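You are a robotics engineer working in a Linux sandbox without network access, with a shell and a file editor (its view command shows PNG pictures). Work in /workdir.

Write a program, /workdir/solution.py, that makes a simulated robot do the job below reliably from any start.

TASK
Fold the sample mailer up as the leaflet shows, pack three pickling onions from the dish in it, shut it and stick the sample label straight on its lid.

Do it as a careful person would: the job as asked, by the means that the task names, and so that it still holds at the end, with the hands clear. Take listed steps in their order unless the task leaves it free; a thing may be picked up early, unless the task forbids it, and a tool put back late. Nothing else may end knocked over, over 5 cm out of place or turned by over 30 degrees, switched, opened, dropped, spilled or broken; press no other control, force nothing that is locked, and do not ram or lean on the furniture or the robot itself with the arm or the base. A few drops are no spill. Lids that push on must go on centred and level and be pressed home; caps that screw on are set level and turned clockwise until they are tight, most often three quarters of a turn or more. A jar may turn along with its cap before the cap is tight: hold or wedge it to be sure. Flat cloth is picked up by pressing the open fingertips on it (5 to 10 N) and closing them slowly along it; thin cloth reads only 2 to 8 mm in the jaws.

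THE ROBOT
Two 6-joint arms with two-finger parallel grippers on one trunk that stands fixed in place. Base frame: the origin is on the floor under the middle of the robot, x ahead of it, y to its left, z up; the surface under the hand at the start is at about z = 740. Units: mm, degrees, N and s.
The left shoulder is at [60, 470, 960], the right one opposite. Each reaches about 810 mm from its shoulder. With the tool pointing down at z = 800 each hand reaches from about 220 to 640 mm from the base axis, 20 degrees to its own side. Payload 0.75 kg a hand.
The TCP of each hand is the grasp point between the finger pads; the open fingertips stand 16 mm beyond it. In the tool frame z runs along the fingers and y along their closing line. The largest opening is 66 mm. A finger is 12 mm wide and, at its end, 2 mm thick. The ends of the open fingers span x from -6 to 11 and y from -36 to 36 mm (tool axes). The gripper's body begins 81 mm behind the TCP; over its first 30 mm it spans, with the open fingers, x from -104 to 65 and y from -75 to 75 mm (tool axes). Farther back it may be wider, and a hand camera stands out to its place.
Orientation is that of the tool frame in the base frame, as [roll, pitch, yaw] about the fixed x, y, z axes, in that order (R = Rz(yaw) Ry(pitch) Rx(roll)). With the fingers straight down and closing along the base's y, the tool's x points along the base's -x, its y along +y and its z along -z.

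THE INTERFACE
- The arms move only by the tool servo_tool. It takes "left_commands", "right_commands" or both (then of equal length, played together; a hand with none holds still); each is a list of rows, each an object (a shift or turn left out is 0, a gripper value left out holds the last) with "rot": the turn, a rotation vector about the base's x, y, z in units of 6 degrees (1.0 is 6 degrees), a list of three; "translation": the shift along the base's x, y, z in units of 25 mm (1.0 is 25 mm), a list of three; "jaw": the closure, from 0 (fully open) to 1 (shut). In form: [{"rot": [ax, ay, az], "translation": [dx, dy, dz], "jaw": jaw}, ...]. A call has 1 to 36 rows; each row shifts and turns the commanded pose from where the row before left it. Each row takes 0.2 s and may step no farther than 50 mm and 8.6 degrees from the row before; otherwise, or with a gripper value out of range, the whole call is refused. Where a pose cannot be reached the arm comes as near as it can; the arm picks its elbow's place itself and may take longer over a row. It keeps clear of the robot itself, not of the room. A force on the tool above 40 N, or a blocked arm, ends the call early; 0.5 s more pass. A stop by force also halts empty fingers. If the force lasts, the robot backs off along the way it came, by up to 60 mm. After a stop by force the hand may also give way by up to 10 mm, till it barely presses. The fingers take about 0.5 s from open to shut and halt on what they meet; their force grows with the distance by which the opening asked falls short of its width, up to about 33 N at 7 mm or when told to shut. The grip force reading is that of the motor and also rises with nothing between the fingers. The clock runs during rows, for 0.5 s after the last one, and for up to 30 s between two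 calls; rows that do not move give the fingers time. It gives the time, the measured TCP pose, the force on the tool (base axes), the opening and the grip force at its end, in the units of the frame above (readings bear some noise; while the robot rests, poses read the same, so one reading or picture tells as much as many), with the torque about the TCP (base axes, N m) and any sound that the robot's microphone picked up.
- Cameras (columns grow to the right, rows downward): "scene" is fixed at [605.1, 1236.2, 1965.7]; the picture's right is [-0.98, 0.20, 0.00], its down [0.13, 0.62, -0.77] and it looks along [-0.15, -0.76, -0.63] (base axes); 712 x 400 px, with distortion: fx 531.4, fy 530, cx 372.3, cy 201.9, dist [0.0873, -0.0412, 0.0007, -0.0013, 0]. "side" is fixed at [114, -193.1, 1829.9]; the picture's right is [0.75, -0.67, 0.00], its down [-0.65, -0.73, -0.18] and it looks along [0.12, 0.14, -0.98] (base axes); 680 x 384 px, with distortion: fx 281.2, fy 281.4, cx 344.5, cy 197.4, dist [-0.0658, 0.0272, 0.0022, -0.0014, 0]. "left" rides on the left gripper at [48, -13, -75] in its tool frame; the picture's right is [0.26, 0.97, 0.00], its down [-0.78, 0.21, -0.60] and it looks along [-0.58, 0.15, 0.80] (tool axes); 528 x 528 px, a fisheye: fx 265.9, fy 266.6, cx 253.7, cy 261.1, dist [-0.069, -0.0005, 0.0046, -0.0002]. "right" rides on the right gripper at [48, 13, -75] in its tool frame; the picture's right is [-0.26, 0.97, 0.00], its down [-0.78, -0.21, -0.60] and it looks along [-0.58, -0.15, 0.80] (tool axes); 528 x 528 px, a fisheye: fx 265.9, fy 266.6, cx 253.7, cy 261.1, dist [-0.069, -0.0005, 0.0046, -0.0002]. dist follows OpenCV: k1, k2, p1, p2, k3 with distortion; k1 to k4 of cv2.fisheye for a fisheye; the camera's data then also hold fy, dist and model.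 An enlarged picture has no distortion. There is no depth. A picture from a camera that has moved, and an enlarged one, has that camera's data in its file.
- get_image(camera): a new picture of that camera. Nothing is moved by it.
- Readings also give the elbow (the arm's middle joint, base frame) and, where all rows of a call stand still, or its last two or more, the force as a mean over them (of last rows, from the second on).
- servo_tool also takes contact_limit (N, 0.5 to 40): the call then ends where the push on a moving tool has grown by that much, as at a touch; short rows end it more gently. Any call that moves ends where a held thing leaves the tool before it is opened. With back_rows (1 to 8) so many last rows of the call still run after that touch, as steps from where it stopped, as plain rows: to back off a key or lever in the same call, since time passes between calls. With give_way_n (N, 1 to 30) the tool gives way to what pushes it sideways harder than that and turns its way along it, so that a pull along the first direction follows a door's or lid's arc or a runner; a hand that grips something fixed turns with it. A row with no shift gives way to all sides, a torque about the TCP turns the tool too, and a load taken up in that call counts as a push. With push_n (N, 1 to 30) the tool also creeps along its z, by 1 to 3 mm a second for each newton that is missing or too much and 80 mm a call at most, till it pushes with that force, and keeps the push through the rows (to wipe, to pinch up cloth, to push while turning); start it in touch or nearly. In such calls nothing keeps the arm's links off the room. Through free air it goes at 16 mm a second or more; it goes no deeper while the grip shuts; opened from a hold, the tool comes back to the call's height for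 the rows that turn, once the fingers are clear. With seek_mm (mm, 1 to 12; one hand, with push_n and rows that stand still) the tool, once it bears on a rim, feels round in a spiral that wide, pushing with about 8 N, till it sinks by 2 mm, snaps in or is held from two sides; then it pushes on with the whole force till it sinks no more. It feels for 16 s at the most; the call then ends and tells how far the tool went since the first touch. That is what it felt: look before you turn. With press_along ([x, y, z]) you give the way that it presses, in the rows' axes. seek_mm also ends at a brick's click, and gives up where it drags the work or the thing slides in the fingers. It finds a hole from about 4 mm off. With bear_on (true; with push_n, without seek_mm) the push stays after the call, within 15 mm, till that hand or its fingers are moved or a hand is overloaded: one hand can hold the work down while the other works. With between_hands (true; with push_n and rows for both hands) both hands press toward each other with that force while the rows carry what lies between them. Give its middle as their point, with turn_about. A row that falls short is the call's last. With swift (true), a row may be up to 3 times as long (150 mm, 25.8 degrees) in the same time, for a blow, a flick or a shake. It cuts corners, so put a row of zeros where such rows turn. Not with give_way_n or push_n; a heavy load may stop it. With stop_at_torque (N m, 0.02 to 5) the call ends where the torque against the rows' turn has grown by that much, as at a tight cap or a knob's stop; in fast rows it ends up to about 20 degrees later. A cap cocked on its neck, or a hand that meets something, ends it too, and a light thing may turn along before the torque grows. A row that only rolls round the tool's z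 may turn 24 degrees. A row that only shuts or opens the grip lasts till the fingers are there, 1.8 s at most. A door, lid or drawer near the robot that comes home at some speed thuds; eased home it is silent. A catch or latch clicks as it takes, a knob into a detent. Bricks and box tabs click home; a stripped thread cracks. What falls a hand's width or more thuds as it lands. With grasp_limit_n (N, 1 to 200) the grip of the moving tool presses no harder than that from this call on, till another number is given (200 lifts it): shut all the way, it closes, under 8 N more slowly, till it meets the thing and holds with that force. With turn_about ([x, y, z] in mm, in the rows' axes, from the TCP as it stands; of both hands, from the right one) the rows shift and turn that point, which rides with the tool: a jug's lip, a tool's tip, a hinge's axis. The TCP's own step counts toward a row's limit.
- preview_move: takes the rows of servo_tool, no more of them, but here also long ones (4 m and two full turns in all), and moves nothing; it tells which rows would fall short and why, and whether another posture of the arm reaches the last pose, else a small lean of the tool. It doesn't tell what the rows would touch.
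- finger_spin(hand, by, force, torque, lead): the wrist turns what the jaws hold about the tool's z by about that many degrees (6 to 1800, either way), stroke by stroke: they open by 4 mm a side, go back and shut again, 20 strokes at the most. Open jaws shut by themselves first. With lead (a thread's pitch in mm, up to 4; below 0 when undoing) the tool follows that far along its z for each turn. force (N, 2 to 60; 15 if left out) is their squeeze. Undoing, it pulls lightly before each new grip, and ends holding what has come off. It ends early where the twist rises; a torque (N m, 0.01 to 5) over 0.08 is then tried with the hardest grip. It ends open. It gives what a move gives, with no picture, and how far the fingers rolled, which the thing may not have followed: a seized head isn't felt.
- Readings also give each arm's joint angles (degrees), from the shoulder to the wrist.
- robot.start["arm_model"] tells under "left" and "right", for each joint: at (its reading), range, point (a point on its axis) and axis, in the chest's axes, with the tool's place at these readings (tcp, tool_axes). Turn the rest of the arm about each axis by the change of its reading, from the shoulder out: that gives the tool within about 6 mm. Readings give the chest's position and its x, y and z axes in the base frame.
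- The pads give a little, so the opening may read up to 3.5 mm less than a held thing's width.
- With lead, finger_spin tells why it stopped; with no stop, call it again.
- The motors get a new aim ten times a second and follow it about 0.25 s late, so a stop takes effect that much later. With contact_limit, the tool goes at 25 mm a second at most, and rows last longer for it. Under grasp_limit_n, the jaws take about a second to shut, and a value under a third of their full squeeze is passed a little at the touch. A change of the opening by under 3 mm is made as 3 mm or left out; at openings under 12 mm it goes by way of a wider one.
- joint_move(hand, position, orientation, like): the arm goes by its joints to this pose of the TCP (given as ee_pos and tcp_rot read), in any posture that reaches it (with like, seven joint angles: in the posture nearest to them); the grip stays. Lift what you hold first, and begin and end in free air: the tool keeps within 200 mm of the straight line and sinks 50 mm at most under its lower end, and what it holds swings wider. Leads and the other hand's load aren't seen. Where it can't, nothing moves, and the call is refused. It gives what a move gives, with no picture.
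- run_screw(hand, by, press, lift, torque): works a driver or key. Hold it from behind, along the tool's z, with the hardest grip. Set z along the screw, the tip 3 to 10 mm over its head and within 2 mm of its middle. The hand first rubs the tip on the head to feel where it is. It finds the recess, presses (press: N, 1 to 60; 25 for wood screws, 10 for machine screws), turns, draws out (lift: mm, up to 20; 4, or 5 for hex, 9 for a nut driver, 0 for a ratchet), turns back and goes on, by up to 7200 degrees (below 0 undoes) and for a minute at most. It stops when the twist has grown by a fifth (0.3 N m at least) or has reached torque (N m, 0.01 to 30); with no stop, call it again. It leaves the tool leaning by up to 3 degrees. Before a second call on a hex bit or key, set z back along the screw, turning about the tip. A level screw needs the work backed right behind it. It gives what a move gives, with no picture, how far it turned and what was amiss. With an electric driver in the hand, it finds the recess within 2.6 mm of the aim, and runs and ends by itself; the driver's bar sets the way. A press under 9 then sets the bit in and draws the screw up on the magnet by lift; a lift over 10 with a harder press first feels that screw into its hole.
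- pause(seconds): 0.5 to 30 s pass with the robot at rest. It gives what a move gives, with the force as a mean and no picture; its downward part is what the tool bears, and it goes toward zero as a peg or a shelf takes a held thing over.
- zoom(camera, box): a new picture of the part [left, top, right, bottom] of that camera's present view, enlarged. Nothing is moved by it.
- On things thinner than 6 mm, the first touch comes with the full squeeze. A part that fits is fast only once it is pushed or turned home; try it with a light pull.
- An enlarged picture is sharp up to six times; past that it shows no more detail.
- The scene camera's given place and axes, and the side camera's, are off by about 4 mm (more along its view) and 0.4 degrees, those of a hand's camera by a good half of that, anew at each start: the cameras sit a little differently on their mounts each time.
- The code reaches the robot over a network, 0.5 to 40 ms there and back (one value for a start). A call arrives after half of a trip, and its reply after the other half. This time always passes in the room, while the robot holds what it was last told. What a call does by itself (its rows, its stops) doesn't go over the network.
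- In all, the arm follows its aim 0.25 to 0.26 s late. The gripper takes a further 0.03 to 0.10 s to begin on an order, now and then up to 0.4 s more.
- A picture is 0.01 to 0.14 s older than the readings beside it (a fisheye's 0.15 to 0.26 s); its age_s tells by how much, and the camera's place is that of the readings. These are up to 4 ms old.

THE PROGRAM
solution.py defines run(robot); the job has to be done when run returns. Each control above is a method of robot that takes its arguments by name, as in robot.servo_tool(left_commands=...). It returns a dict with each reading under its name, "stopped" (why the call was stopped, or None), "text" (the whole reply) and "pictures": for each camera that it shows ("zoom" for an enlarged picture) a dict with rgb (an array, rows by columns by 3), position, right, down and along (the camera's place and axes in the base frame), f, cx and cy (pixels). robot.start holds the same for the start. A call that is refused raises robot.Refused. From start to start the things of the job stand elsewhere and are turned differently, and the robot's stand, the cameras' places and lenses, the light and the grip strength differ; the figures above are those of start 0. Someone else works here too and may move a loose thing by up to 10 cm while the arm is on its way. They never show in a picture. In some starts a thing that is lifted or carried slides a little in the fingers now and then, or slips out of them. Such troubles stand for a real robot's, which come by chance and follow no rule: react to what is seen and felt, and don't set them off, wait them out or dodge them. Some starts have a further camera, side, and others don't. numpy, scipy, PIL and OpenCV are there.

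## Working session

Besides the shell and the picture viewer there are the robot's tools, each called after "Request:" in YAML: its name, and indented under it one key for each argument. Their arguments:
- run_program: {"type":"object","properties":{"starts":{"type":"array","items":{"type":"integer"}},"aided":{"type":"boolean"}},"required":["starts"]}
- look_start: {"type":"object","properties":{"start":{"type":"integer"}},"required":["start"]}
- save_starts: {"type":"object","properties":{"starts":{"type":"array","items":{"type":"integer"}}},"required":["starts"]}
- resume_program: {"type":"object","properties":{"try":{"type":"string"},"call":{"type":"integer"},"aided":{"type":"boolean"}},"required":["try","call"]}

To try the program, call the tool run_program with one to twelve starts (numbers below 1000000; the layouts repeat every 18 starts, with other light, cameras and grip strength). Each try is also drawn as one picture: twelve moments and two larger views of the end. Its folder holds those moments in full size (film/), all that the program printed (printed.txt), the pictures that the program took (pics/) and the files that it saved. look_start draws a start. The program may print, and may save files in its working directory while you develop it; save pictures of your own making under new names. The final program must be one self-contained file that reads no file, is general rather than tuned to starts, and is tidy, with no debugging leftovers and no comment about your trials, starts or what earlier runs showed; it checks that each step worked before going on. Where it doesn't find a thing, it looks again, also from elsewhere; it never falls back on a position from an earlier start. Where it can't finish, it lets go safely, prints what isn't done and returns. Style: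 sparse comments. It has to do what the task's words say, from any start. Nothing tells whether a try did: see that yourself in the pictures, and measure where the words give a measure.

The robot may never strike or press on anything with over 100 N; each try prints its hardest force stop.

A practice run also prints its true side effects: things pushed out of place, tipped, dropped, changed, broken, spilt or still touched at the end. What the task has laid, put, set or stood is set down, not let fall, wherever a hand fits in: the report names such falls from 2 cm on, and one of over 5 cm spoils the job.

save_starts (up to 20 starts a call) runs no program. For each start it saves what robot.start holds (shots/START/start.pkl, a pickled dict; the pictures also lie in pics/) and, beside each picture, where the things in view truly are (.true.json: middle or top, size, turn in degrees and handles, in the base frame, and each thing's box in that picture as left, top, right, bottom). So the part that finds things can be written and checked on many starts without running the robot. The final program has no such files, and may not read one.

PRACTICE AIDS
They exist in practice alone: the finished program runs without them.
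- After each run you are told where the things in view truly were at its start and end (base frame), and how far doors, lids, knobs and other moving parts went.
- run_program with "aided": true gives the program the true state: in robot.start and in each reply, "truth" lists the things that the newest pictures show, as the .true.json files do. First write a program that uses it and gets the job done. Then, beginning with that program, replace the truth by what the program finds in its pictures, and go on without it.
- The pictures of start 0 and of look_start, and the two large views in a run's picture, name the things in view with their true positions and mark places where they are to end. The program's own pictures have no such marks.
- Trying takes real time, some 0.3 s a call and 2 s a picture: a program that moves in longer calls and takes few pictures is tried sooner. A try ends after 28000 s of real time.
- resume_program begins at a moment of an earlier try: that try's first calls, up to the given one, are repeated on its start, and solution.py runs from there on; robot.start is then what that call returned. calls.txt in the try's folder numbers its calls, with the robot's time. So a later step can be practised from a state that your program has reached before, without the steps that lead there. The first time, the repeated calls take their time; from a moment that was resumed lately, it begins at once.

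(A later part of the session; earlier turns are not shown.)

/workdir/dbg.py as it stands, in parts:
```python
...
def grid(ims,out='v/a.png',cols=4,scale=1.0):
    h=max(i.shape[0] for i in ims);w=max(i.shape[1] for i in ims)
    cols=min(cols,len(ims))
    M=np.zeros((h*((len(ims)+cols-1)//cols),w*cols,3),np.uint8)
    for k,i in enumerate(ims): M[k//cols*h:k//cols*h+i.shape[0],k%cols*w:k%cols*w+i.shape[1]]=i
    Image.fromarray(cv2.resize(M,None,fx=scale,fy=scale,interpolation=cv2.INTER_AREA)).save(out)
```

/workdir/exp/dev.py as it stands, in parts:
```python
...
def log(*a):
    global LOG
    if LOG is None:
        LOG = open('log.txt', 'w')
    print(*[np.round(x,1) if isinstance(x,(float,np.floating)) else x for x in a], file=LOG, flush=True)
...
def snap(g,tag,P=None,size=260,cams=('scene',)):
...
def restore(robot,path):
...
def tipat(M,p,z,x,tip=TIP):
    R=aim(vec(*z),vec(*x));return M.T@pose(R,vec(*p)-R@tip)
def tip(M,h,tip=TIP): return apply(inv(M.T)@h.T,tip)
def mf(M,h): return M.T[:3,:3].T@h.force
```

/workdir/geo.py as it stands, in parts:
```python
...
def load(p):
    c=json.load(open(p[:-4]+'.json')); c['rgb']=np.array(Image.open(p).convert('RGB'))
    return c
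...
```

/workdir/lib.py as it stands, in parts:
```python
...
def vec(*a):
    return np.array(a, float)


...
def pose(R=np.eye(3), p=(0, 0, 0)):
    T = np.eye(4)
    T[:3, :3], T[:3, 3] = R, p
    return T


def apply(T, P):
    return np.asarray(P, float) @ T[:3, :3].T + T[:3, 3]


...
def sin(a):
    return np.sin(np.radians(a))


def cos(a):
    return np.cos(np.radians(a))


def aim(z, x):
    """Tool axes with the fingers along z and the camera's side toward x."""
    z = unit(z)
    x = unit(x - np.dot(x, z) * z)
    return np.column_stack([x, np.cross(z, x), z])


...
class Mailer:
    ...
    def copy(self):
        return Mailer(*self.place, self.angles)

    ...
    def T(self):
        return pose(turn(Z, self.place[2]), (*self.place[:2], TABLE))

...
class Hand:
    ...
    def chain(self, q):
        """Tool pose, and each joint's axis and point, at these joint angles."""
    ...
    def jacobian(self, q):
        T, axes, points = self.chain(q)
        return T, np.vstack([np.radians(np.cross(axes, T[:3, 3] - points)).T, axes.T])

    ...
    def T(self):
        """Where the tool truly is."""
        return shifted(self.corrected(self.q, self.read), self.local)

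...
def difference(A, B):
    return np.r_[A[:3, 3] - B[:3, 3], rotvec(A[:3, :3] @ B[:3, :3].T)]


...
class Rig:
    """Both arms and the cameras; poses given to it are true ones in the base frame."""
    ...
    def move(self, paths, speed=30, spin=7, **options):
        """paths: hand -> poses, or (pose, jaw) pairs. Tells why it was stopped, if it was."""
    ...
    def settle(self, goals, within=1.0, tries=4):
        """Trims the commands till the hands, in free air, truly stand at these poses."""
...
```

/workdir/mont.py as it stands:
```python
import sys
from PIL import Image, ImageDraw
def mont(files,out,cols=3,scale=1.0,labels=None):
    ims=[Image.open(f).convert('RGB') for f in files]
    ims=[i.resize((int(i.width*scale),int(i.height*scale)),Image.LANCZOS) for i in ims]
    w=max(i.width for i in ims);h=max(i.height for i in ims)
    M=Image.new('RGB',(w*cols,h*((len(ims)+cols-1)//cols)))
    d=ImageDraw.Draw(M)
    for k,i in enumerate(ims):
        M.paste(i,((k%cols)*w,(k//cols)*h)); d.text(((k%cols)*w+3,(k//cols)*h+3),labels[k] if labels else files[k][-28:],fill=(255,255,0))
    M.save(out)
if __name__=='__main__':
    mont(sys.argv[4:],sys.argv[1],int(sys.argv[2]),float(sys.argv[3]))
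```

```bash
cd /workdir; cat src/e_arm.py src/f_rig.py exp/dev.py; cat exp/e4.py; cat mk.sh last.sh dbg.py
```

```text
JOINTS = (0, 1, 3, 4, 5, 6)
STIFFNESS = 2.0


class FixedCamera:
    """A room camera's error of place and aim."""

    def __init__(self):
        self.errors = np.zeros(6)
        self.spread = np.diag(np.repeat([5.0, 0.4], 3) ** 2)

    def state(self):
        return None

    def camera(self, given, state):
        T = shifted(given, self.errors)
        return T, T[:3, 3], np.eye(6)


class Hand:
    """One arm: its readings, its last command, and the model of where it truly is."""

    def __init__(self, name, start):
        self.name, self.side = name, 1 if name == "left" else -1
        model = start["arm_model"][name]
        chest = vec(*start["chest position"])
        self.at = np.array(model["at"])[list(JOINTS)]
        self.range = np.array(model["range"])[list(JOINTS)]
        self.points = np.array(model["point"])[list(JOINTS)] + chest
        self.axes = np.array([unit(model["axis"][j]) for j in JOINTS])
        axes = Rotation.from_matrix(np.array(model["tool_axes"]).T).as_matrix()
        self.home = pose(axes, model["tcp"] + chest)
        self.update(start)
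        self.command, self.jaw = self.read.copy(), 0.0
        self.q_command = self.q.copy()
        # Joint offsets, then the shift and turn of the camera on its mount.
        self.errors = np.zeros(12)
        self.spread = np.diag(vec(0.6, 0.8, 0.8, 2.5, 2.5, 3.5, 2.5, 2.5, 2.5, 0.25, 0.25, 0.25) ** 2)
        self.local, self.trim = np.zeros(6), np.zeros(6)

    def update(self, reply):
        n = self.name
        R = Rotation.from_euler("xyz", reply[n + "_tcp_rot"], degrees=True).as_matrix()
        self.read = pose(R, reply[n + "_ee_pos"])
        self.q = np.array(reply[n + "_joint angles"], float)[list(JOINTS)]
        self.force = vec(*reply[n + "_ft_force"])
        self.width = reply[n + "_gripper_width"]

    def chain(self, q):
        """Tool pose, and each joint's axis and point, at these joint angles."""
        T, axes, points = np.eye(4), [], []
        turns = Rotation.from_rotvec(self.axes * np.radians(q - self.at)[:, None]).as_matrix()
        for R, a, p in zip(turns, self.axes, self.points):
            axes.append(T[:3, :3] @ a)
            points.append(apply(T, p))
            T = T @ pose(R, p - R @ p)
        return T @ self.home, np.array(axes), np.array(points)

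    def jacobian(self, q):
        T, axes, points = self.chain(q)
        return T, np.vstack([np.radians(np.cross(axes, T[:3, 3] - points)).T, axes.T])

    def state(self):
        return self.q.copy(), self.read.copy()

    def corrected(self, q, read):
        return self.chain(q + self.errors[:6])[0] @ inv(self.chain(q)[0]) @ read

    def camera(self, given, state):
        """True camera pose, the TCP, and how both change with each calibration error."""
        tool = self.corrected(*state)
        T = tool @ shifted(np.eye(4), self.errors[6:]) @ inv(state[1]) @ given
        J = self.jacobian(state[0] + self.errors[:6])[1]
        return T, tool[:3, 3], np.hstack([J, np.kron(np.eye(2), tool[:3, :3])])

    @property
    def T(self):
        """Where the tool truly is."""
        return shifted(self.corrected(self.q, self.read), self.local)

    def solve(self, target, q, offset=0.0):
        """Joint angles near q that give this pose, and by how much they miss it."""
        scale = vec(1, 1, 1, 3, 3, 3)
        for _ in range(30):
            T, J = self.jacobian(q)
            e = difference(target, T) * scale
            if np.abs(e).max() < 0.05:
                break
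            J = J * scale[:, None]
            step = np.linalg.solve(J.T @ J + 0.01 * np.eye(6), J.T @ e)
            q = np.clip(q + step / max(1, np.abs(step).max() / 15), *(self.range.T + [[2], [-2]] + offset))
        return q, np.abs(e).max()


def difference(A, B):
    return np.r_[A[:3, 3] - B[:3, 3], rotvec(A[:3, :3] @ B[:3, :3].T)]


def shifted(T, d):
    d = np.asarray(d, float)
    R = T[:3, :3] if len(d) == 3 else from_rotvec(d[3:]) @ T[:3, :3]
    return pose(R, T[:3, 3] + d[:3])


def between(A, B, t):
    return shifted(A, difference(B, A) * t)


class Rig:
    """Both arms and the cameras; poses given to it are true ones in the base frame."""

    def __init__(self, robot):
        self.robot = robot
        self.left, self.right = Hand("left", robot.start), Hand("right", robot.start)
        self.hands = (self.left, self.right)
        self.sources = {name: FixedCamera() for name in robot.start["pictures"]}
        self.sources.update(left=self.left, right=self.right)
        self.reply = robot.start

    def take(self, reply):
        self.reply = reply
        for hand in self.hands:
            hand.update(reply)
        return reply

    def wait(self, seconds=0.5):
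        self.take(self.robot.pause(seconds=seconds))

    def shot(self, camera, box=None):
        if box is None:
            picture = self.robot.get_image(camera=camera)["pictures"][camera]
        else:
            picture = self.robot.zoom(camera=camera, box=[int(b) for b in box])["pictures"]["zoom"]
        source = self.sources[camera]
        return Shot(picture, source, (0.8, 0.2) if source in self.hands else (0.3, 0.02))

    def plan(self, paths, speed, spin):
        """Commanded poses, joint angles and jaw values, row by row, for paths played in step."""
        rows = {hand: [] for hand in paths}
        q = {h: h.q_command + h.errors[:6] for h in paths}
        here = {h: shifted(h.chain(q[h])[0], h.local - h.trim) for h in paths}
        jaw = {h: h.jaw for h in paths}
        for k in range(max(len(path) for path in paths.values())):
            goal = {}
            for hand, path in paths.items():
                step = path[min(k, len(path) - 1)]
                goal[hand], jaw[hand] = step if isinstance(step, tuple) else (step, jaw[hand])
            way = [difference(goal[h], here[h]) for h in paths]
            count = max(max(np.linalg.norm(d[:3]) / speed, np.linalg.norm(d[3:]) / spin) for d in way)
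            count = max(1, int(np.ceil(count)))
            for hand in paths:
                for t in np.arange(1, count + 1) / count:
                    target = shifted(between(here[hand], goal[hand], t), hand.trim - hand.local)
                    q[hand], miss = hand.solve(target, q[hand], hand.errors[:6])
                    if miss > 1.5:
                        raise OutOfReach(f"the {hand.name} hand can't reach {np.round(target[:3, 3])} ({np.round(q[hand])})")
                    motors = q[hand] - hand.errors[:6]
                    rows[hand].append((hand.chain(motors)[0], motors, jaw[hand]))
            here = goal
        return rows

    def move(self, paths, speed=30, spin=7, **options):
        """paths: hand -> poses, or (pose, jaw) pairs. Tells why it was stopped, if it was."""
        rows = self.plan(paths, speed, spin)
        for first in range(0, len(next(iter(rows.values()))), 36):
            commands = {}
            for hand, path in rows.items():
                commands[hand.name + "_commands"] = steps = []
                for T, hand.q_command, hand.jaw in path[first:first + 36]:
                    d = difference(T, hand.command)
                    d /= max(1, np.linalg.norm(d[:3]) / 49, np.linalg.norm(d[3:]) / 8.5)
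                    hand.command = shifted(hand.command, d)
                    steps.append({"translation": (d[:3] / 25).tolist(), "rot": (d[3:] / 6).tolist(), "jaw": float(hand.jaw)})
            reply = self.take(self.robot.servo_tool(**commands, **options))
            if reply["stopped"]:
                log("STOP", reply["stopped"])
                for hand in paths:
                    hand.command, hand.q_command, hand.trim = hand.read.copy(), hand.q.copy(), np.zeros(6)
                return reply["stopped"]
        return None

    def settle(self, goals, within=1.0, tries=4):
        """Trims the commands till the hands, in free air, truly stand at these poses."""
        for _ in range(tries):
            off = {hand: difference(T, hand.T) for hand, T in goals.items()}
            off = {hand: d for hand, d in off.items() if np.abs(d[:3]).max() > within}
            if not off:
                break
            for hand, d in off.items():
                before = hand.trim
                hand.trim = np.clip(before + d * vec(1, 1, 1, 0.5, 0.5, 0.5), -15, 15)
            self.move({hand: [goals[hand]] for hand in off})


import pickle, os
LOG = None
def log(*a):
    global LOG
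    if LOG is None:
        LOG = open('log.txt', 'w')
    print(*[np.round(x,1) if isinstance(x,(float,np.floating)) else x for x in a], file=LOG, flush=True)
np.set_printoptions(precision=1, suppress=True, linewidth=200)
TRUE_NAMES = {'front wall':'front','back wall':'back','lid':'lid','tuck flap':'tuck'}
for _s,_S in (('left','L'),('right','R')):
    for _a,_b in (('outer wall','outer'),('wall top','top'),('inner wall','inner'),('front ear','frontear'),('back ear','backear'),('lid wing','wing')):
        TRUE_NAMES[_s+' '+_a]=_b+_S
def truth(reply):
    out={}
    for t in reply.get('truth',[]):
        if t['name']=='sample mailer': out['at']=(*t['centre'],t['yaw'],t['tilt'])
        elif 'now' in t: out[TRUE_NAMES[t['name'][14:]]]=t['now']
    return out
def snap(g,tag,P=None,size=260,cams=('scene',)):
    from PIL import Image
    out={}
    for cam in cams:
        if cam in ('left','right'):
            r=g.robot.get_image(camera=cam);im=r['pictures'][cam]['rgb']
        else:
            v=View(g.views[cam]);c=v.project(P);s=size*v.f[0]/np.linalg.norm(P-v.T[:3,3])
            h,w=v.rgb.shape[:2]
            box=[max(0,c[0]-s*.7),max(0,c[1]-s*.5),min(w,c[0]+s*.7),min(h,c[1]+s*.5)]
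            r=g.robot.zoom(camera=cam,box=[int(b) for b in box]);im=r['pictures']['zoom']['rgb']
        im=np.ascontiguousarray(im);cv2.putText(im,tag,(5,18),0,.6,(255,255,0),1,cv2.LINE_AA)
        snap.n=getattr(snap,'n',0)+1
        os.makedirs('snap',exist_ok=True);Image.fromarray(im).save(f'snap/{snap.n:03d}_{tag}_{cam}.png')
        out.update(truth(r))
    log('  ',tag,out)
    return out
def calib(robot):
    g=Rig(robot);g.views=robot.start['pictures']
    t=truth(robot.start)['at'];M=Mailer(t[0],t[1],t[3])
    g.move({h:[pose(aim(-Z,-X),(300,330*h.side,980))] for h in g.hands})
    shots=[g.shot(c) for c in g.sources if c not in('left','right')]
    for P,z,x in (((330,130,900),(0,0,-1),(-1,0,0)),((330,130,860),(0,-.2,-1),(0,1,0)),((330,130,840),(0,-.6,-1),(1,.8,0)),((330,130,860),(0,-.2,-1),(0,1,0)),((300,130,860),(-.3,-.5,-1),(-1,0,0)),((300,130,860),(.4,0,-1),(-1,-1,0))):
        g.move({h:[pose(aim(vec(1,h.side,1)*z,vec(1,h.side,1)*x),vec(1,h.side,1)*P)]*2 for h in g.hands})
        shots+=[g.shot(h.name) for h in g.hands]
    first={s:s.spread for s in g.sources.values()}
    for k in range(2):
        for s in first: s.spread=first[s]
        for s in shots: s.place()
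        M=fit(M,shots,reaches=(40,30,20,10,5,3) if k==0 else (6,3,3),learn=True)
        log(M.place,M.support,M.cost,g.left.errors,g.right.errors)
    log(np.sqrt(np.diag(g.left.spread)))
    for s in shots: log(s.error)
    return g,M
def save(g,M,name):
    r=g.robot;g.robot=None
    def flat(o): return {k:v for k,v in o.__dict__.items()}
    pickle.dump(dict(views=g.views,M=flat(M),src={k:flat(v) for k,v in g.sources.items()}),open(name+'.pkl','wb'))
    g.robot=r;log('saved',name,'t',g.reply['time'])
def restore(robot,path):
    d=pickle.load(open(path,'rb'))
    g=Rig.__new__(Rig);g.robot=robot;g.views=d['views'];g.sources={}
    for k,v in d['src'].items():
        c=Hand if k in('left','right') else FixedCamera
        o=c.__new__(c);o.__dict__.update(v);g.sources[k]=o
    g.left,g.right=g.sources['left'],g.sources['right'];g.hands=(g.left,g.right)
    M=Mailer(0,0,0);M.__dict__.update(d['M'])
    g.wait()
    return g,M
REC=[]
_take=Rig.take
def take(self,reply):
    _take(self,reply)
    for h in self.hands: REC.append((h.name,h.q_command.copy(),h.q.copy(),h.force,np.array(reply[h.name+'_moment']),h.jacobian(h.q)[1],h.command.copy(),h.read.copy()))
    return reply
Rig.take=take
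TIP=vec(2,0,17)
def tipat(M,p,z,x,tip=TIP):
    R=aim(vec(*z),vec(*x));return M.T@pose(R,vec(*p)-R@tip)
def tip(M,h,tip=TIP): return apply(inv(M.T)@h.T,tip)
def mf(M,h): return M.T[:3,:3].T@h.force

def run(robot):
    g,M=restore(robot,'/workdir/runs/008_start7/s0.pkl')
    L,R=g.hands
    hold=lambda w:tipat(M,(-20,0,w),(0.1,0,-1),(0,-1,0))
    tool=lambda u,w:tipat(M,(u,0,w),(-1,0,-1),(0,-1,0))
    g.move({L:[hold(12)],R:[tool(245,12)]})
    g.settle({L:hold(12),R:tool(245,12)})
    g.move({L:[hold(-8)],R:[tool(245,0)]},speed=5)
    at=apply(M.T,(220,0,10))
    def rep(t): log(t,tip(M,L),mf(M,L),tip(M,R),mf(M,R))
    rep('down');snap(g,'down',at,120)
    for u in (240,236,232,228,224):
        g.move({R:[tool(u,0)]},speed=4);rep(u)
    snap(g,'pushed',at,120)
    for w in (4,8,12,16,25):
        g.move({R:[tool(224,w)]},speed=4);rep(w)
        snap(g,f'up{w}',at,120)
    pickle.dump(REC,open('rec.pkl','wb'))
#!/bin/bash
cd /workdir; cat src/*.py "$@" > solution.py; cat src/*.py > lib.py; python3 -c "import ast;ast.parse(open('solution.py').read())"
#!/bin/bash
cd /workdir; d=$(ls -dt runs/*/ | head -1); echo $d; cat $d/log.txt | cut -c1-${W:-260} | tail -${N:-60}; tail -8 $d/printed.txt
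[ -d $d/snap ] && python3 mont.py v/a.png ${1:-3} ${2:-0.9} $d/snap/*.png
import cv2, numpy as np
from PIL import Image
from lib import *
def overlay(shot,m,scale=1):
    im=cv2.resize(shot.rgb,None,fx=scale,fy=scale,interpolation=cv2.INTER_CUBIC)
    panel,local,uv,n,o=visible_edges(shot,m.frames())
    if len(uv):
        d,w=find_edges(shot,uv,n,o,3)
        for p,oo,dd,ww in zip(uv,o,d,w):
            good=ww>0.2 and abs(dd)<1.5
            cv2.circle(im,tuple(np.rint(((p+.5)*scale-.5)*16).astype(int).tolist()),18,((0,200,0) if oo else (0,100,255)) if good else (255,0,0),-1,cv2.LINE_AA,4)
    return im
def grid(ims,out='v/a.png',cols=4,scale=1.0):
    h=max(i.shape[0] for i in ims);w=max(i.shape[1] for i in ims)
    cols=min(cols,len(ims))
    M=np.zeros((h*((len(ims)+cols-1)//cols),w*cols,3),np.uint8)
    for k,i in enumerate(ims): M[k//cols*h:k//cols*h+i.shape[0],k%cols*w:k%cols*w+i.shape[1]]=i
    Image.fromarray(cv2.resize(M,None,fx=scale,fy=scale,interpolation=cv2.INTER_AREA)).save(out)
```

View /workdir/start0/pics/000_scene.png

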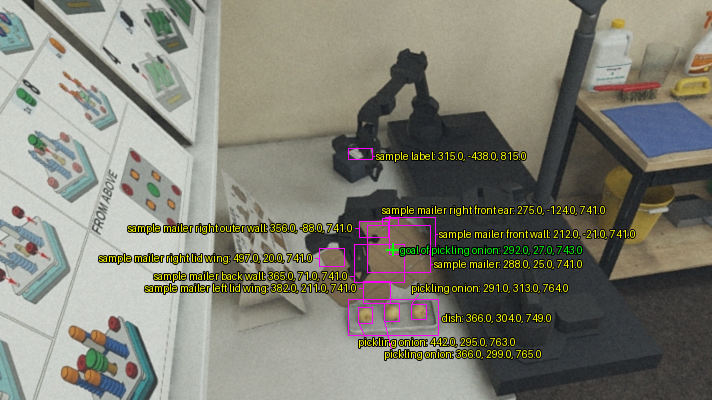

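```bash
cd /workdir; ls v start0 start0/pics shots/7 shots/7/pics; cat shots/7/pics/*scene.true.json | head -c 5000; nproc; free -g
```

```text
shots/7:
pics
start.pkl

shots/7/pics:
000_left.json
000_left.png
000_left.true.json
000_right.json
000_right.png
000_right.true.json
000_scene.json
000_scene.png
000_scene.true.json
000_side.json
000_side.png
000_side.true.json

start0:
pics

start0/pics:
000_left.json
000_left.png
000_right.json
000_right.png
000_scene.json
000_scene.png
000_side.json
000_side.png

v:
a.png
b.png
{"time_s": 0.0, "things": [{"name": "sample mailer", "centre": [338.0, -23.0, 741.0], "size": [196.0, 113.0, 3.0], "yaw": -60.0, "tilt": 0, "foot_top_z": [740.0, 743.0], "box": [289, 216, 380, 275]}, {"name": "pickling onion", "centre": [272.0, 278.0, 764.0], "size": [40.0, 42.0, 40.0], "yaw": -90.0, "tilt": 0, "foot_top_z": [744.0, 784.0], "box": [418, 308, 441, 331]}, {"name": "sample mailer inside", "top": [341.0, -21.0, 743.0], "size": [152.0, 86.0], "yaw": -60.0}, {"name": "pickling onion", "centre": [348.0, 272.0, 765.0], "size": [48.0, 41.0, 41.0], "yaw": -90.0, "tilt": 0, "foot_top_z": [744.0, 785.0], "box": [382, 324, 408, 347]}, {"name": "pickling onion", "centre": [424.0, 277.0, 763.0], "size": [38.0, 42.0, 38.0], "yaw": -90.0, "tilt": 0, "foot_top_z": [744.0, 782.0], "box": [353, 343, 374, 368]}, {"name": "sample label", "centre": [338.0, -425.0, 815.0], "size": [60.0, 90.0, 0.0], "yaw": -69.0, "tilt": 0, "foot_top_z": [814.0, 816.0], "box": [255, 130, 291, 150]}, {"name": "sample mailer front wall", "centre": [261.0, -67.0, 741.0], "moves": "turns", "axis": [-0.5, 0.87, 0.0], "pivot": [289.0, -51.0, 741.0], "now": 0.0, "shut_open": [90.0, 0.0], "box": [317, 202, 388, 242]}, {"name": "sample mailer right outer wall", "centre": [403.0, -136.0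, 741.0], "moves": "turns", "axis": [-0.87, -0.5, 0.0], "pivot": [387.0, -108.0, 741.0], "now": -0.0, "shut_open": [90.0, 0.0], "box": [268, 208, 316, 244]}, {"name": "sample mailer right front ear", "centre": [322.0, -170.0, 741.0], "handles": [[335.0, -185.0, 741.0]], "moves": "turns", "axis": [-0.87, -0.5, 0.0], "pivot": [307.0, -150.0, 741.0], "now": -0.0, "shut_open": [90.0, 0.0], "box": [303, 199, 330, 216]}, {"name": "dish", "centre": [348.0, 277.0, 749.0], "size": [95.0, 245.0, 18.0], "yaw": -90.0, "tilt": 0, "foot_top_z": [740.0, 758.0], "box": [332, 296, 460, 393]}, {"name": "sample mailer right wall top", "centre": [421.0, -167.0, 741.0], "moves": "turns", "axis": [-0.87, -0.5, 0.0], "pivot": [419.0, -164.0, 741.0], "now": 0.0, "shut_open": [90.0, 0.0], "box": [267, 208, 295, 233]}, {"name": "sample mailer left back ear", "centre": [353.0, 125.0, 741.0], "handles": [[340.0, 140.0, 741.0]], "moves": "turns", "axis": [0.87, 0.5, 0.0], "pivot": [368.0, 105.0, 741.0], "now": 0.0, "shut_open": [90.0, 0.0], "box": [341, 275, 374, 299]}, {"name": "sample mailer left lid wing", "centre": [435.0, 162.0, 741.0], "handles": [[432.0, 188.0, 741.0]], "moves": "turns", "axis": [0.87, 0.5, 0.0], "pivot": [445.0, 140.0, 741.0], "now": 0.0, "shut_open": [90.0, 0.0], "box": [310, 294, 347, 336]}, {"name": "sample mailer back wall", "centre": [415.0, 22.0, 741.0], "moves": "turns", "axis": [0.5, -0.87, 0.0], "pivot": [386.0, 6.0, 741.0], "now": -0.0, "shut_open": [90.0, 0.0], "box": [272, 244, 356, 296]}, {"name": "sample mailer right back ear", "centre": [473.0, -83.0, 741.0], "handles": [[480.0, -101.0, 741.0]], "moves": "turns", "axis": [-0.87, -0.5, 0.0], "pivot": [463.0, -60.0, 741.0], "now": 0.0, "shut_open": [90.0, 0.0], "box": [261, 237, 289, 262]}, {"name": "sample mailer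 right inner wall", "centre": [439.0, -198.0, 741.0], "handles": [[451.0, -219.0, 741.0]], "moves": "turns", "axis": [-0.87, -0.5, 0.0], "pivot": [423.0, -170.0, 741.0], "now": 0.0, "shut_open": [90.0, 0.0], "box": [249, 200, 293, 233]}]}2
               total        used        free      shared  buff/cache   available
Mem:               3           0           3           0           0           3
Swap:              0           0           0
```

```bash
cd /workdir; cat > exp/e5.py <<'E'

def run(robot):
    g,M=restore(robot,'/workdir/runs/008_start7/s0.pkl')
    L,R=g.hands
    LOW=vec(2,-33.5,16)
    hold=lambda w:tipat(M,(-20,0,w),(0.0,0,-1),(0,-1,0))
    tool=lambda u,w,t=25:tipat(M,(u,0,w),(-sin(t),0,-cos(t)),(0,-1,0),LOW)
    g.move({L:[(hold(15),1)],R:[(tool(243,15),0)]})
    g.settle({L:hold(15),R:tool(243,15)})
    g.move({L:[hold(-10)],R:[tool(243,-1)]},speed=5)
    at=apply(M.T,(200,0,20))
    def rep(t): log(t,tip(M,L),mf(M,L),tip(M,R,LOW),mf(M,R))
    rep('down');snap(g,'down',at,160,('scene','right'))
    for u in (236,229,222,215):
        g.move({R:[tool(u,-1)]},speed=4);rep(u)
    snap(g,'pushed',at,160,('scene','right'))
    for w in (4,8,12,16,25):
        g.move({R:[tool(215,w)]},speed=4);rep(w)
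        if w in (12,25): snap(g,f'up{w}',at,160,('scene','right'))
E
./mk.sh exp/dev.py exp/e5.py
```

```text
(no output)
```

Request:
resume_program:
  try: "008_start7"
  call: 27
  aided: true

```text
start 7: the program ran to its end; ended at 45 s after 23 calls; force stops 0; side effects: ship box is still touched; picture: runs/010_start7/film.png
truly, at the start (base frame, mm): sample mailer middle [338.0, -23.0, 741.0], turned -60.0 degrees; pickling onion middle [272.0, 278.0, 764.0], turned -90.0 degrees; sample mailer inside top [341.0, -21.0, 743.0], turned -60.0 degrees; pickling onion middle [348.0, 272.0, 765.0], turned -90.0 degrees; pickling onion middle [424.0, 277.0, 763.0], turned -90.0 degrees; sample label middle [338.0, -425.0, 815.0], turned -69.0 degrees; sample mailer front wall middle [261.0, -67.0, 741.0], turned to 0.0 degrees (shut 90.0, open 0.0); sample mailer right outer wall middle [403.0, -136.0, 741.0], turned to -0.0 degrees (shut 90.0, open 0.0); sample mailer right front ear middle [322.0, -170.0, 741.0], turned to -0.0 degrees (shut 90.0, open 0.0); dish middle [348.0, 277.0, 749.0], turned -90.0 degrees; sample mailer right wall top middle [421.0, -167.0, 741.0], turned to 0.0 degrees (shut 90.0, open 0.0); sample mailer left back ear middle [353.0, 125.0, 741.0], turned to 0.0 degrees (shut 90.0, open 0.0); sample mailer left lid wing middle [435.0, 162.0, 741.0], turned to 0.0 degrees (shut 90.0, open 0.0); sample mailer back wall middle [415.0, 22.0, 741.0], turned to -0.0 degrees (shut 90.0, open 0.0); sample mailer right back ear middle [473.0, -83.0, 741.0], turned to 0.0 degrees (shut 90.0, open 0.0); sample mailer right inner wall middle [439.0, -198.0, 741.0], turned to 0.0 degrees (shut 90.0, open 0.0)
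truly, at the end (base frame, mm): sample mailer middle [339.0, -25.0, 741.0], turned -60.0 degrees; pickling onion middle [272.0, 278.0, 764.0], turned -90.0 degrees; sample mailer inside top [343.0, -23.0, 743.0], turned -60.0 degrees; pickling onion middle [348.0, 272.0, 765.0], turned -90.0 degrees; pickling onion middle [424.0, 277.0, 763.0], turned -90.0 degrees; sample label middle [338.0, -425.0, 815.0], turned -69.0 degrees; sample mailer right inner wall middle [441.0, -200.0, 742.0], turned to -0.0 degrees (shut 90.0, open 0.0); sample mailer right wall top middle [423.0, -170.0, 742.0], turned to -0.0 degrees (shut 90.0, open 0.0); sample mailer right outer wall middle [405.0, -139.0, 741.0], turned to 0.0 degrees (shut 90.0, open 0.0); sample mailer back wall middle [416.0, 19.0, 741.0], turned to 0.0 degrees (shut 90.0, open 0.0); sample mailer front wall middle [262.0, -70.0, 742.0], turned to 0.0 degrees (shut 90.0, open 0.0); sample mailer left outer wall middle [273.0, 88.0, 741.0], turned to 0.0 degrees (shut 90.0, open 0.0); sample mailer right back ear middle [475.0, -85.0, 742.0], turned to 0.0 degrees (shut 90.0, open 0.0); sample mailer right front ear middle [324.0, -173.0, 742.0], turned to 0.0 degrees (shut 90.0, open 0.0); sample mailer left back ear middle [355.0, 122.0, 742.0], turned to 0.0 degrees (shut 90.0, open 0.0); sample mailer left front ear middle [203.0, 34.0, 742.0], turned to 0.0 degrees (shut 90.0, open 0.0)
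truly, parts that move: sample mailer front wall turns from 90 (shut) to 0 (open) degrees: 0 at the start, 0 to 0 on the way, 0 at the end; sample mailer right outer wall turns from 90 (shut) to 0 (open) degrees: -0 at the start, -0 to -0 on the way, 0 at the end; sample mailer right front ear turns from 90 (shut) to 0 (open) degrees: -0 at the start, -0 to -0 on the way, 0 at the end; sample mailer right wall top turns from 90 (shut) to 0 (open) degrees: 0 at the start, 0 to 0 on the way, -0 at the end; sample mailer left back ear turns from 90 (shut) to 0 (open) degrees: 0 at the start, 0 to 0 on the way, 0 at the end; sample mailer left lid wing turns from 90 (shut) to 0 (open) degrees: 0 at the start, 0 to 0 on the way, 0 at the end; sample mailer back wall turns from 90 (shut) to 0 (open) degrees: -0 at the start, -0 to -0 on the way, 0 at the end; sample mailer right back ear turns from 90 (shut) to 0 (open) degrees: 0 at the start, 0 to 0 on the way, 0 at the end
```

```bash
cd /workdir; ./last.sh 4 0.7
```

```text
runs/010_start7/
down [-15.1   0.8   3.6] [-11.9  -0.6  12.6] [245.9   5.7  14.4] [-0.1 -0.5  2.8]
   down {'at': (339.0, -25.0, 741.0, -60.0, 0), 'innerR': -0.0, 'topR': -0.0, 'back': 0.0, 'front': 0.0, 'outerR': 0.0, 'outerL': 0.0, 'backearL': 0.0, 'backearR': 0.0, 'frontearL': 0.0, 'frontearR': 0.0}
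236 [-14.7   0.8   3.6] [-10.3  -1.1  11.1] [242.7   6.6  13.9] [0.9 2.2 2.6]
229 [-14.7   0.8   3.6] [-10.2   0.1  12.3] [235.7   7.2  13.7] [0.3 2.4 1.7]
222 [-14.6   0.9   3.6] [-10.    0.5  12.5] [228.9   6.9  12.6] [-0.1  3.4  1.5]
215 [-14.5   0.8   3.6] [-9.7  0.3 11.8] [220.9   7.1  12.1] [1.1 3.5 2.3]
   pushed {'at': (339.0, -25.0, 741.0, -60.0, 0), 'innerR': -0.0, 'topR': -0.0, 'outerR': 0.0, 'back': 0.0, 'front': 0.0, 'outerL': 0.0, 'backearR': 0.0, 'frontearR': 0.0, 'backearL': 0.0, 'frontearL': 0.0}
4 [-14.3   0.6   3.7] [-9.8 -0.4 11.8] [220.4   5.7  11.8] [ 0.3  5.1 -2.1]
8 [-14.3   0.7   3.7] [-9.5  0.5 12.4] [220.1   3.5  11.8] [-0.8  6.1 -4.8]
12 [-14.2   0.6   3.7] [-9.  -0.5 11.9] [220.1   2.8  13.7] [ 0.5  9.6 -6.2]
   up12 {'at': (339.0, -25.0, 741.0, -60.0, 0), 'innerR': -0.0, 'topR': -0.0, 'outerR': 0.0, 'back': 0.0, 'front': 0.0, 'outerL': 0.0, 'backearR': 0.0, 'frontearR': 0.0, 'backearL': 0.0, 'frontearL': 0.0}
16 [-14.    0.7   3.7] [-8.9  0.3 11.7] [219.7   2.5  17.8] [ 1.6  8.3 -6.5]
25 [-14.    0.7   3.7] [-8.8  0.6 11.7] [219.1   1.3  24.6] [-0.1  4.8 -6. ]
   up25 {'at': (339.0, -25.0, 741.0, -60.0, 0), 'innerR': -0.0, 'topR': -0.0, 'outerR': 0.0, 'back': 0.0, 'front': 0.0, 'outerL': 0.0, 'backearR': 0.0, 'frontearR': 0.0, 'backearL': 0.0, 'frontearL': 0.0}
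```

View /workdir/v/a.png

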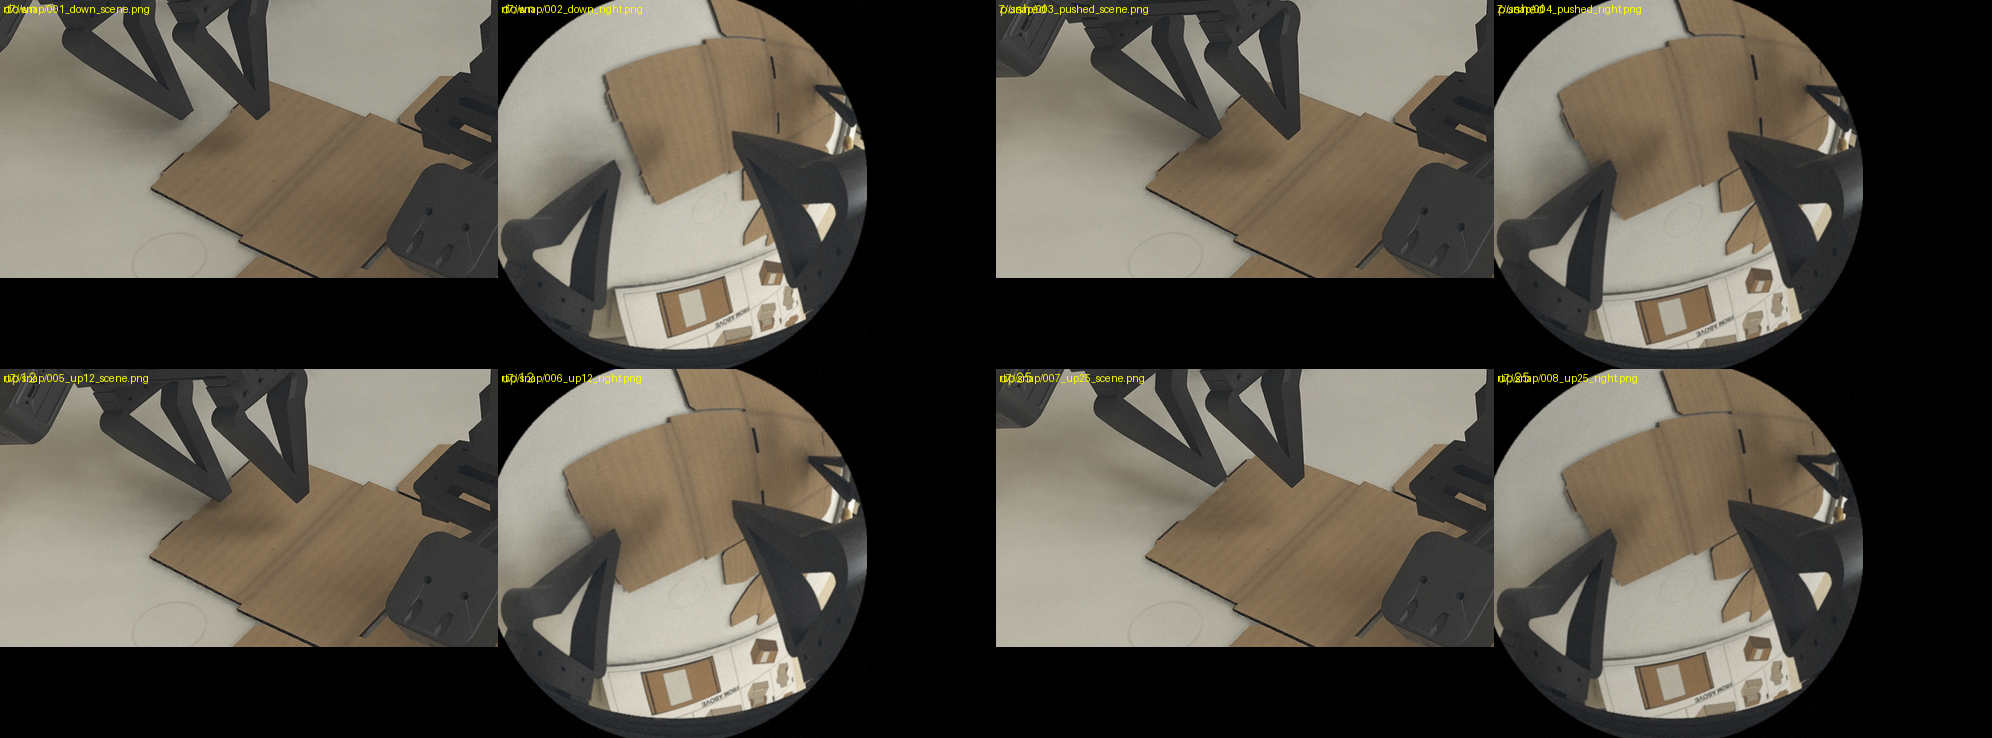

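```bash
cd /workdir; cat > exp/e6.py <<'E'

def run(robot):
    g=Rig(robot)
    L,R=g.hands
    g.move({h:[pose(aim((0,-.4*h.side,-1),(-1,0,0)),(350,250*h.side,880))] for h in g.hands})
    out=[]
    q0={h:h.q_command.copy() for h in g.hands}
    for j in range(6):
        amp=(1,1,1,2,2,2)[j]
        for a in [0,1,2,3,4,3.5,3,2.5,2,1,0,-1,-2,-1.5,-1,-.5,0,1,0]:
            g.move({h:[h.chain(q0[h]+np.eye(6)[j]*a*amp)[0]] for h in g.hands})
            out.append((j,a*amp,[(h.q_command.copy(),h.q.copy(),h.force,np.array(g.reply[h.name+'_moment']),h.jacobian(h.q)[1],difference(h.read,h.chain(h.q)[0])) for h in g.hands]))
    pickle.dump(out,open('rec.pkl','wb'))
E
./mk.sh exp/dev.py exp/e6.py
```

```text
(no output)
```

Request:
run_program:
  starts: [7]

```text
start 7: the program ran to its end; ended at 89 s after 115 calls; force stops 0; side effects: none; picture: runs/011_start7/film.png
truly, at the start (base frame, mm): sample mailer middle [338.0, -23.0, 741.0], turned -60.0 degrees; pickling onion middle [272.0, 278.0, 764.0], turned -90.0 degrees; sample mailer inside top [341.0, -21.0, 743.0], turned -60.0 degrees; pickling onion middle [348.0, 272.0, 765.0], turned -90.0 degrees; pickling onion middle [424.0, 277.0, 763.0], turned -90.0 degrees; sample label middle [338.0, -425.0, 815.0], turned -69.0 degrees; sample mailer front wall middle [261.0, -67.0, 741.0], turned to 0.0 degrees (shut 90.0, open 0.0); sample mailer right outer wall middle [403.0, -136.0, 741.0], turned to -0.0 degrees (shut 90.0, open 0.0); sample mailer right front ear middle [322.0, -170.0, 741.0], turned to -0.0 degrees (shut 90.0, open 0.0); dish middle [348.0, 277.0, 749.0], turned -90.0 degrees; sample mailer right wall top middle [421.0, -167.0, 741.0], turned to 0.0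 degrees (shut 90.0, open 0.0); sample mailer left back ear middle [353.0, 125.0, 741.0], turned to 0.0 degrees (shut 90.0, open 0.0); sample mailer left lid wing middle [435.0, 162.0, 741.0], turned to 0.0 degrees (shut 90.0, open 0.0); sample mailer back wall middle [415.0, 22.0, 741.0], turned to -0.0 degrees (shut 90.0, open 0.0); sample mailer right back ear middle [473.0, -83.0, 741.0], turned to 0.0 degrees (shut 90.0, open 0.0); sample mailer right inner wall middle [439.0, -198.0, 741.0], turned to 0.0 degrees (shut 90.0, open 0.0)
truly, at the end (base frame, mm): sample mailer middle [338.0, -23.0, 741.0], turned -60.0 degrees; pickling onion middle [272.0, 278.0, 764.0], turned -90.0 degrees; sample mailer inside top [341.0, -21.0, 743.0], turned -60.0 degrees; pickling onion middle [348.0, 272.0, 765.0], turned -90.0 degrees; pickling onion middle [424.0, 277.0, 763.0], turned -90.0 degrees; sample label middle [338.0, -425.0, 815.0], turned -69.0 degrees; dish middle [348.0, 277.0, 749.0], turned -90.0 degrees; sample mailer right front ear middle [322.0, -170.0, 741.0], turned to -0.0 degrees (shut 90.0, open 0.0); sample mailer right inner wall middle [439.0, -198.0, 741.0], turned to 0.0 degrees (shut 90.0, open 0.0); sample mailer right wall top middle [421.0, -167.0, 741.0], turned to 0.0 degrees (shut 90.0, open 0.0); sample mailer left lid wing middle [435.0, 162.0, 741.0], turned to 0.0 degrees (shut 90.0, open 0.0); sample mailer left back ear middle [353.0, 125.0, 741.0], turned to 0.0 degrees (shut 90.0, open 0.0); sample mailer right outer wall middle [403.0, -136.0, 741.0], turned to -0.0 degrees (shut 90.0, open 0.0); label feeder middle [374.0, -411.0, 777.0], turned -69.0 degrees; sample mailer left inner wall middle [236.0, 152.0, 741.0],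 turned to 0.0 degrees (shut 90.0, open 0.0); sample mailer left wall top middle [254.0, 122.0, 741.0], turned to 0.0 degrees (shut 90.0, open 0.0)
truly, parts that move: sample mailer front wall turns from 90 (shut) to 0 (open) degrees: 0 at the start, 0 to 0 on the way, 0 at the end; sample mailer right outer wall turns from 90 (shut) to 0 (open) degrees: -0 at the start, -0 to -0 on the way, -0 at the end; sample mailer right front ear turns from 90 (shut) to 0 (open) degrees: -0 at the start, -0 to -0 on the way, -0 at the end; sample mailer right wall top turns from 90 (shut) to 0 (open) degrees: 0 at the start, 0 to 0 on the way, 0 at the end; sample mailer left back ear turns from 90 (shut) to 0 (open) degrees: 0 at the start, 0 to 0 on the way, 0 at the end; sample mailer left lid wing turns from 90 (shut) to 0 (open) degrees: 0 at the start, 0 to 0 on the way, 0 at the end; sample mailer back wall turns from 90 (shut) to 0 (open) degrees: -0 at the start, -0 to -0 on the way, -0 at the end; sample mailer right back ear turns from 90 (shut) to 0 (open) degrees: 0 at the start, 0 to 0 on the way, 0 at the end
```

```bash
cd /workdir; python3 - <<'E'
import pickle,numpy as np,glob
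np.set_printoptions(precision=2,suppress=True,linewidth=200)
d=pickle.load(open(sorted(glob.glob('runs/*/rec.pkl'))[-1],'rb'))
import matplotlib; matplotlib.use('Agg'); import matplotlib.pyplot as plt
f,ax=plt.subplots(3,6,figsize=(18,9))
for j in range(6):
    for h in (0,1):
        r=[x[2][h] for x in d if x[0]==j]
        qc=np.array([x[0] for x in r]);q=np.array([x[1] for x in r])
        tau=np.array([np.r_[x[4][:3].T@x[2]*180/np.pi/1000+x[4][3:].T@x[3]] for x in r])
        ax[h,j].plot(qc[:,j]-qc[0,j],(q-qc)[:,j],'.-');ax[h,j].grid()
        ax[2,j].plot((q-qc)[:,j],tau[:,j],'.');ax[2,j].grid()
print(d[0][2][0][5],d[-1][2][1][5],d[0][2][0][1])
plt.tight_layout();plt.savefig('v/a.png',dpi=80)
E
```

```text
Traceback (most recent call last):
  File "<stdin>", line 4, in <module>
ModuleNotFoundError: No module named 'matplotlib'
```

```bash
cd /workdir; python3 - <<'E'
import pickle,numpy as np,glob
np.set_printoptions(precision=2,suppress=True,linewidth=200)
d=pickle.load(open(sorted(glob.glob('runs/*/rec.pkl'))[-1],'rb'))
for j in range(6):
    print('J',j,np.array([x[1] for x in d if x[0]==j]))
    for h in (0,1):
        r=[x[2][h] for x in d if x[0]==j]
        qc=np.array([x[0] for x in r]);q=np.array([x[1] for x in r])
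        tau=np.array([np.r_[x[4][:3].T@x[2]*180/np.pi/1000+x[4][3:].T@x[3]] for x in r])
        print('  e',(q-qc)[:,j]);
        if h: print('  t',tau[:,j], np.polyfit((q-qc)[:,j],tau[:,j],1))
print(d[0][2][0][5],d[-1][2][1][5],d[0][2][0][1])
E
```

```text
J 0 [ 0.   1.   2.   3.   4.   3.5  3.   2.5  2.   1.   0.  -1.  -2.  -1.5 -1.  -0.5  0.   1.   0. ]
  e [ 0.09 -0.11 -0.31 -0.31 -0.31 -0.01 -0.01  0.09  0.19 -0.01  0.19 -0.21 -0.21 -0.41 -0.41 -0.21 -0.11 -0.01  0.49]
  e [ 0.11 -0.39 -0.59 -0.39 -0.29 -0.09 -0.09 -0.39 -0.09 -0.19 -0.29 -0.39 -0.29 -0.79 -0.59 -0.69 -0.59 -0.49 -0.19]
  t [-0.48 -0.49 -0.2  -0.46 -0.29  0.24  0.15  0.14  0.56  0.23 -0.05  0.23  0.19 -0.26 -0.06  0.27 -0.15  0.11  0.35] [0.24 0.09]
J 1 [ 0.   1.   2.   3.   4.   3.5  3.   2.5  2.   1.   0.  -1.  -2.  -1.5 -1.  -0.5  0.   1.   0. ]
  e [-0.75 -1.35 -1.35 -1.25 -1.05 -0.55 -0.05  0.15  0.45  0.45  0.25  0.25  0.25 -0.25 -0.85 -1.35 -1.25 -1.25 -0.25]
  e [-0.86 -1.16 -1.46 -1.46 -1.46 -0.97 -0.47 -0.27 -0.47 -0.46 -0.26 -0.36 -0.46 -0.97 -1.47 -1.37 -1.47 -1.56 -0.46]
  t [ 0.08 -0.21 -1.   -0.23 -0.39 -0.58  1.2   1.55  0.82  1.14  1.6   1.11  0.3   0.61 -0.58  0.02 -0.67 -0.56  1.4 ] [1.57 1.73]
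J 2 [ 0.   1.   2.   3.   4.   3.5  3.   2.5  2.   1.   0.  -1.  -2.  -1.5 -1.  -0.5  0.   1.   0. ]
  e [ 0.51 -0.18  0.02 -0.08  0.12  0.72  0.92  0.82  0.82  0.72  0.82  0.82  0.82  0.22  0.12  0.22  0.22  0.22  0.62]
  e [ 0.5   0.31  0.11 -0.19  0.11  0.61  0.81  0.71  0.61  0.91  0.91  0.91  1.01  0.51  0.21  0.11  0.01  0.11  1.01]
  t [-0.88 -1.32 -1.86 -2.25 -2.38 -0.6   2.06  1.45  1.1   1.76  1.69  2.04  1.57  0.87 -2.37 -2.13 -2.31 -1.92  1.75] [ 4.47 -2.37]
J 3 [ 0.  2.  4.  6.  8.  7.  6.  5.  4.  2.  0. -2. -4. -3. -2. -1.  0.  2.  0.]
  e [ 0.43  0.43  0.23 -0.17 -0.37  0.33  0.03  0.53  0.03  0.23  0.33  0.33  0.53  0.13 -0.27  0.23 -0.37 -0.27  0.33]
  e [ 0.21  0.31  0.01  0.21 -0.19  0.4   0.7   0.4   0.6   0.71  0.51  0.81  0.51  0.31  0.51  0.11  0.11  0.41  0.71]
  t [-0.09 -0.35 -0.51 -0.3  -0.14 -0.27 -0.02 -0.04  0.18 -0.   -0.02  0.15  0.02 -0.32 -0.02 -0.21 -0.28 -0.04  0.02] [ 0.49 -0.3 ]
J 4 [ 0.  2.  4.  6.  8.  7.  6.  5.  4.  2.  0. -2. -4. -3. -2. -1.  0.  2.  0.]
  e [ 0.12 -0.08 -0.18  0.02  0.02  0.51  0.61  0.11  0.31  0.42  0.32  0.22  0.22 -0.69 -0.79  0.01 -0.29 -0.38  0.22]
  e [ 0.33  0.23  0.23  0.63  0.63  0.93  1.03  0.93  0.93  0.83  0.73  0.63  0.63 -0.17  0.03  0.33  0.53  0.63  0.63]
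  t [-0.5  -0.71 -0.47  0.09 -0.58 -0.    0.57  0.05 -0.22 -0.28 -0.4  -0.1  -0.22 -0.52 -0.71  0.02 -0.32 -0.16 -0.11] [ 0.66 -0.61]
J 5 [ 0.  2.  4.  6.  8.  7.  6.  5.  4.  2.  0. -2. -4. -3. -2. -1.  0.  2.  0.]
  e [-0.2   0.21  0.01 -0.29  0.41  0.6   0.2   0.3  -0.    0.49  0.49 -0.31  0.29 -0.29 -0.09  0.01  0.31 -0.39 -0.31]
  e [ 0.15 -0.44 -0.74  0.56  0.46  0.34  0.34  0.04  0.54  0.14  0.04  0.64 -0.26  0.15 -0.75 -0.45 -0.55 -0.44  0.24]
  t [-0.01 -0.02 -0.06  0.04  0.03 -0.02 -0.02 -0.06  0.1  -0.02  0.06  0.04 -0.09 -0.04 -0.06 -0.01 -0.04 -0.03  0.1 ] [ 0.08 -0.01]
[ 0.29  0.05  0.22 -0.   -0.08  0.1 ] [-0.24 -0.33 -0.28 -0.06 -0.04 -0.03] [ 26.8   5.  122.8  27.8  45.2   8.1]
```

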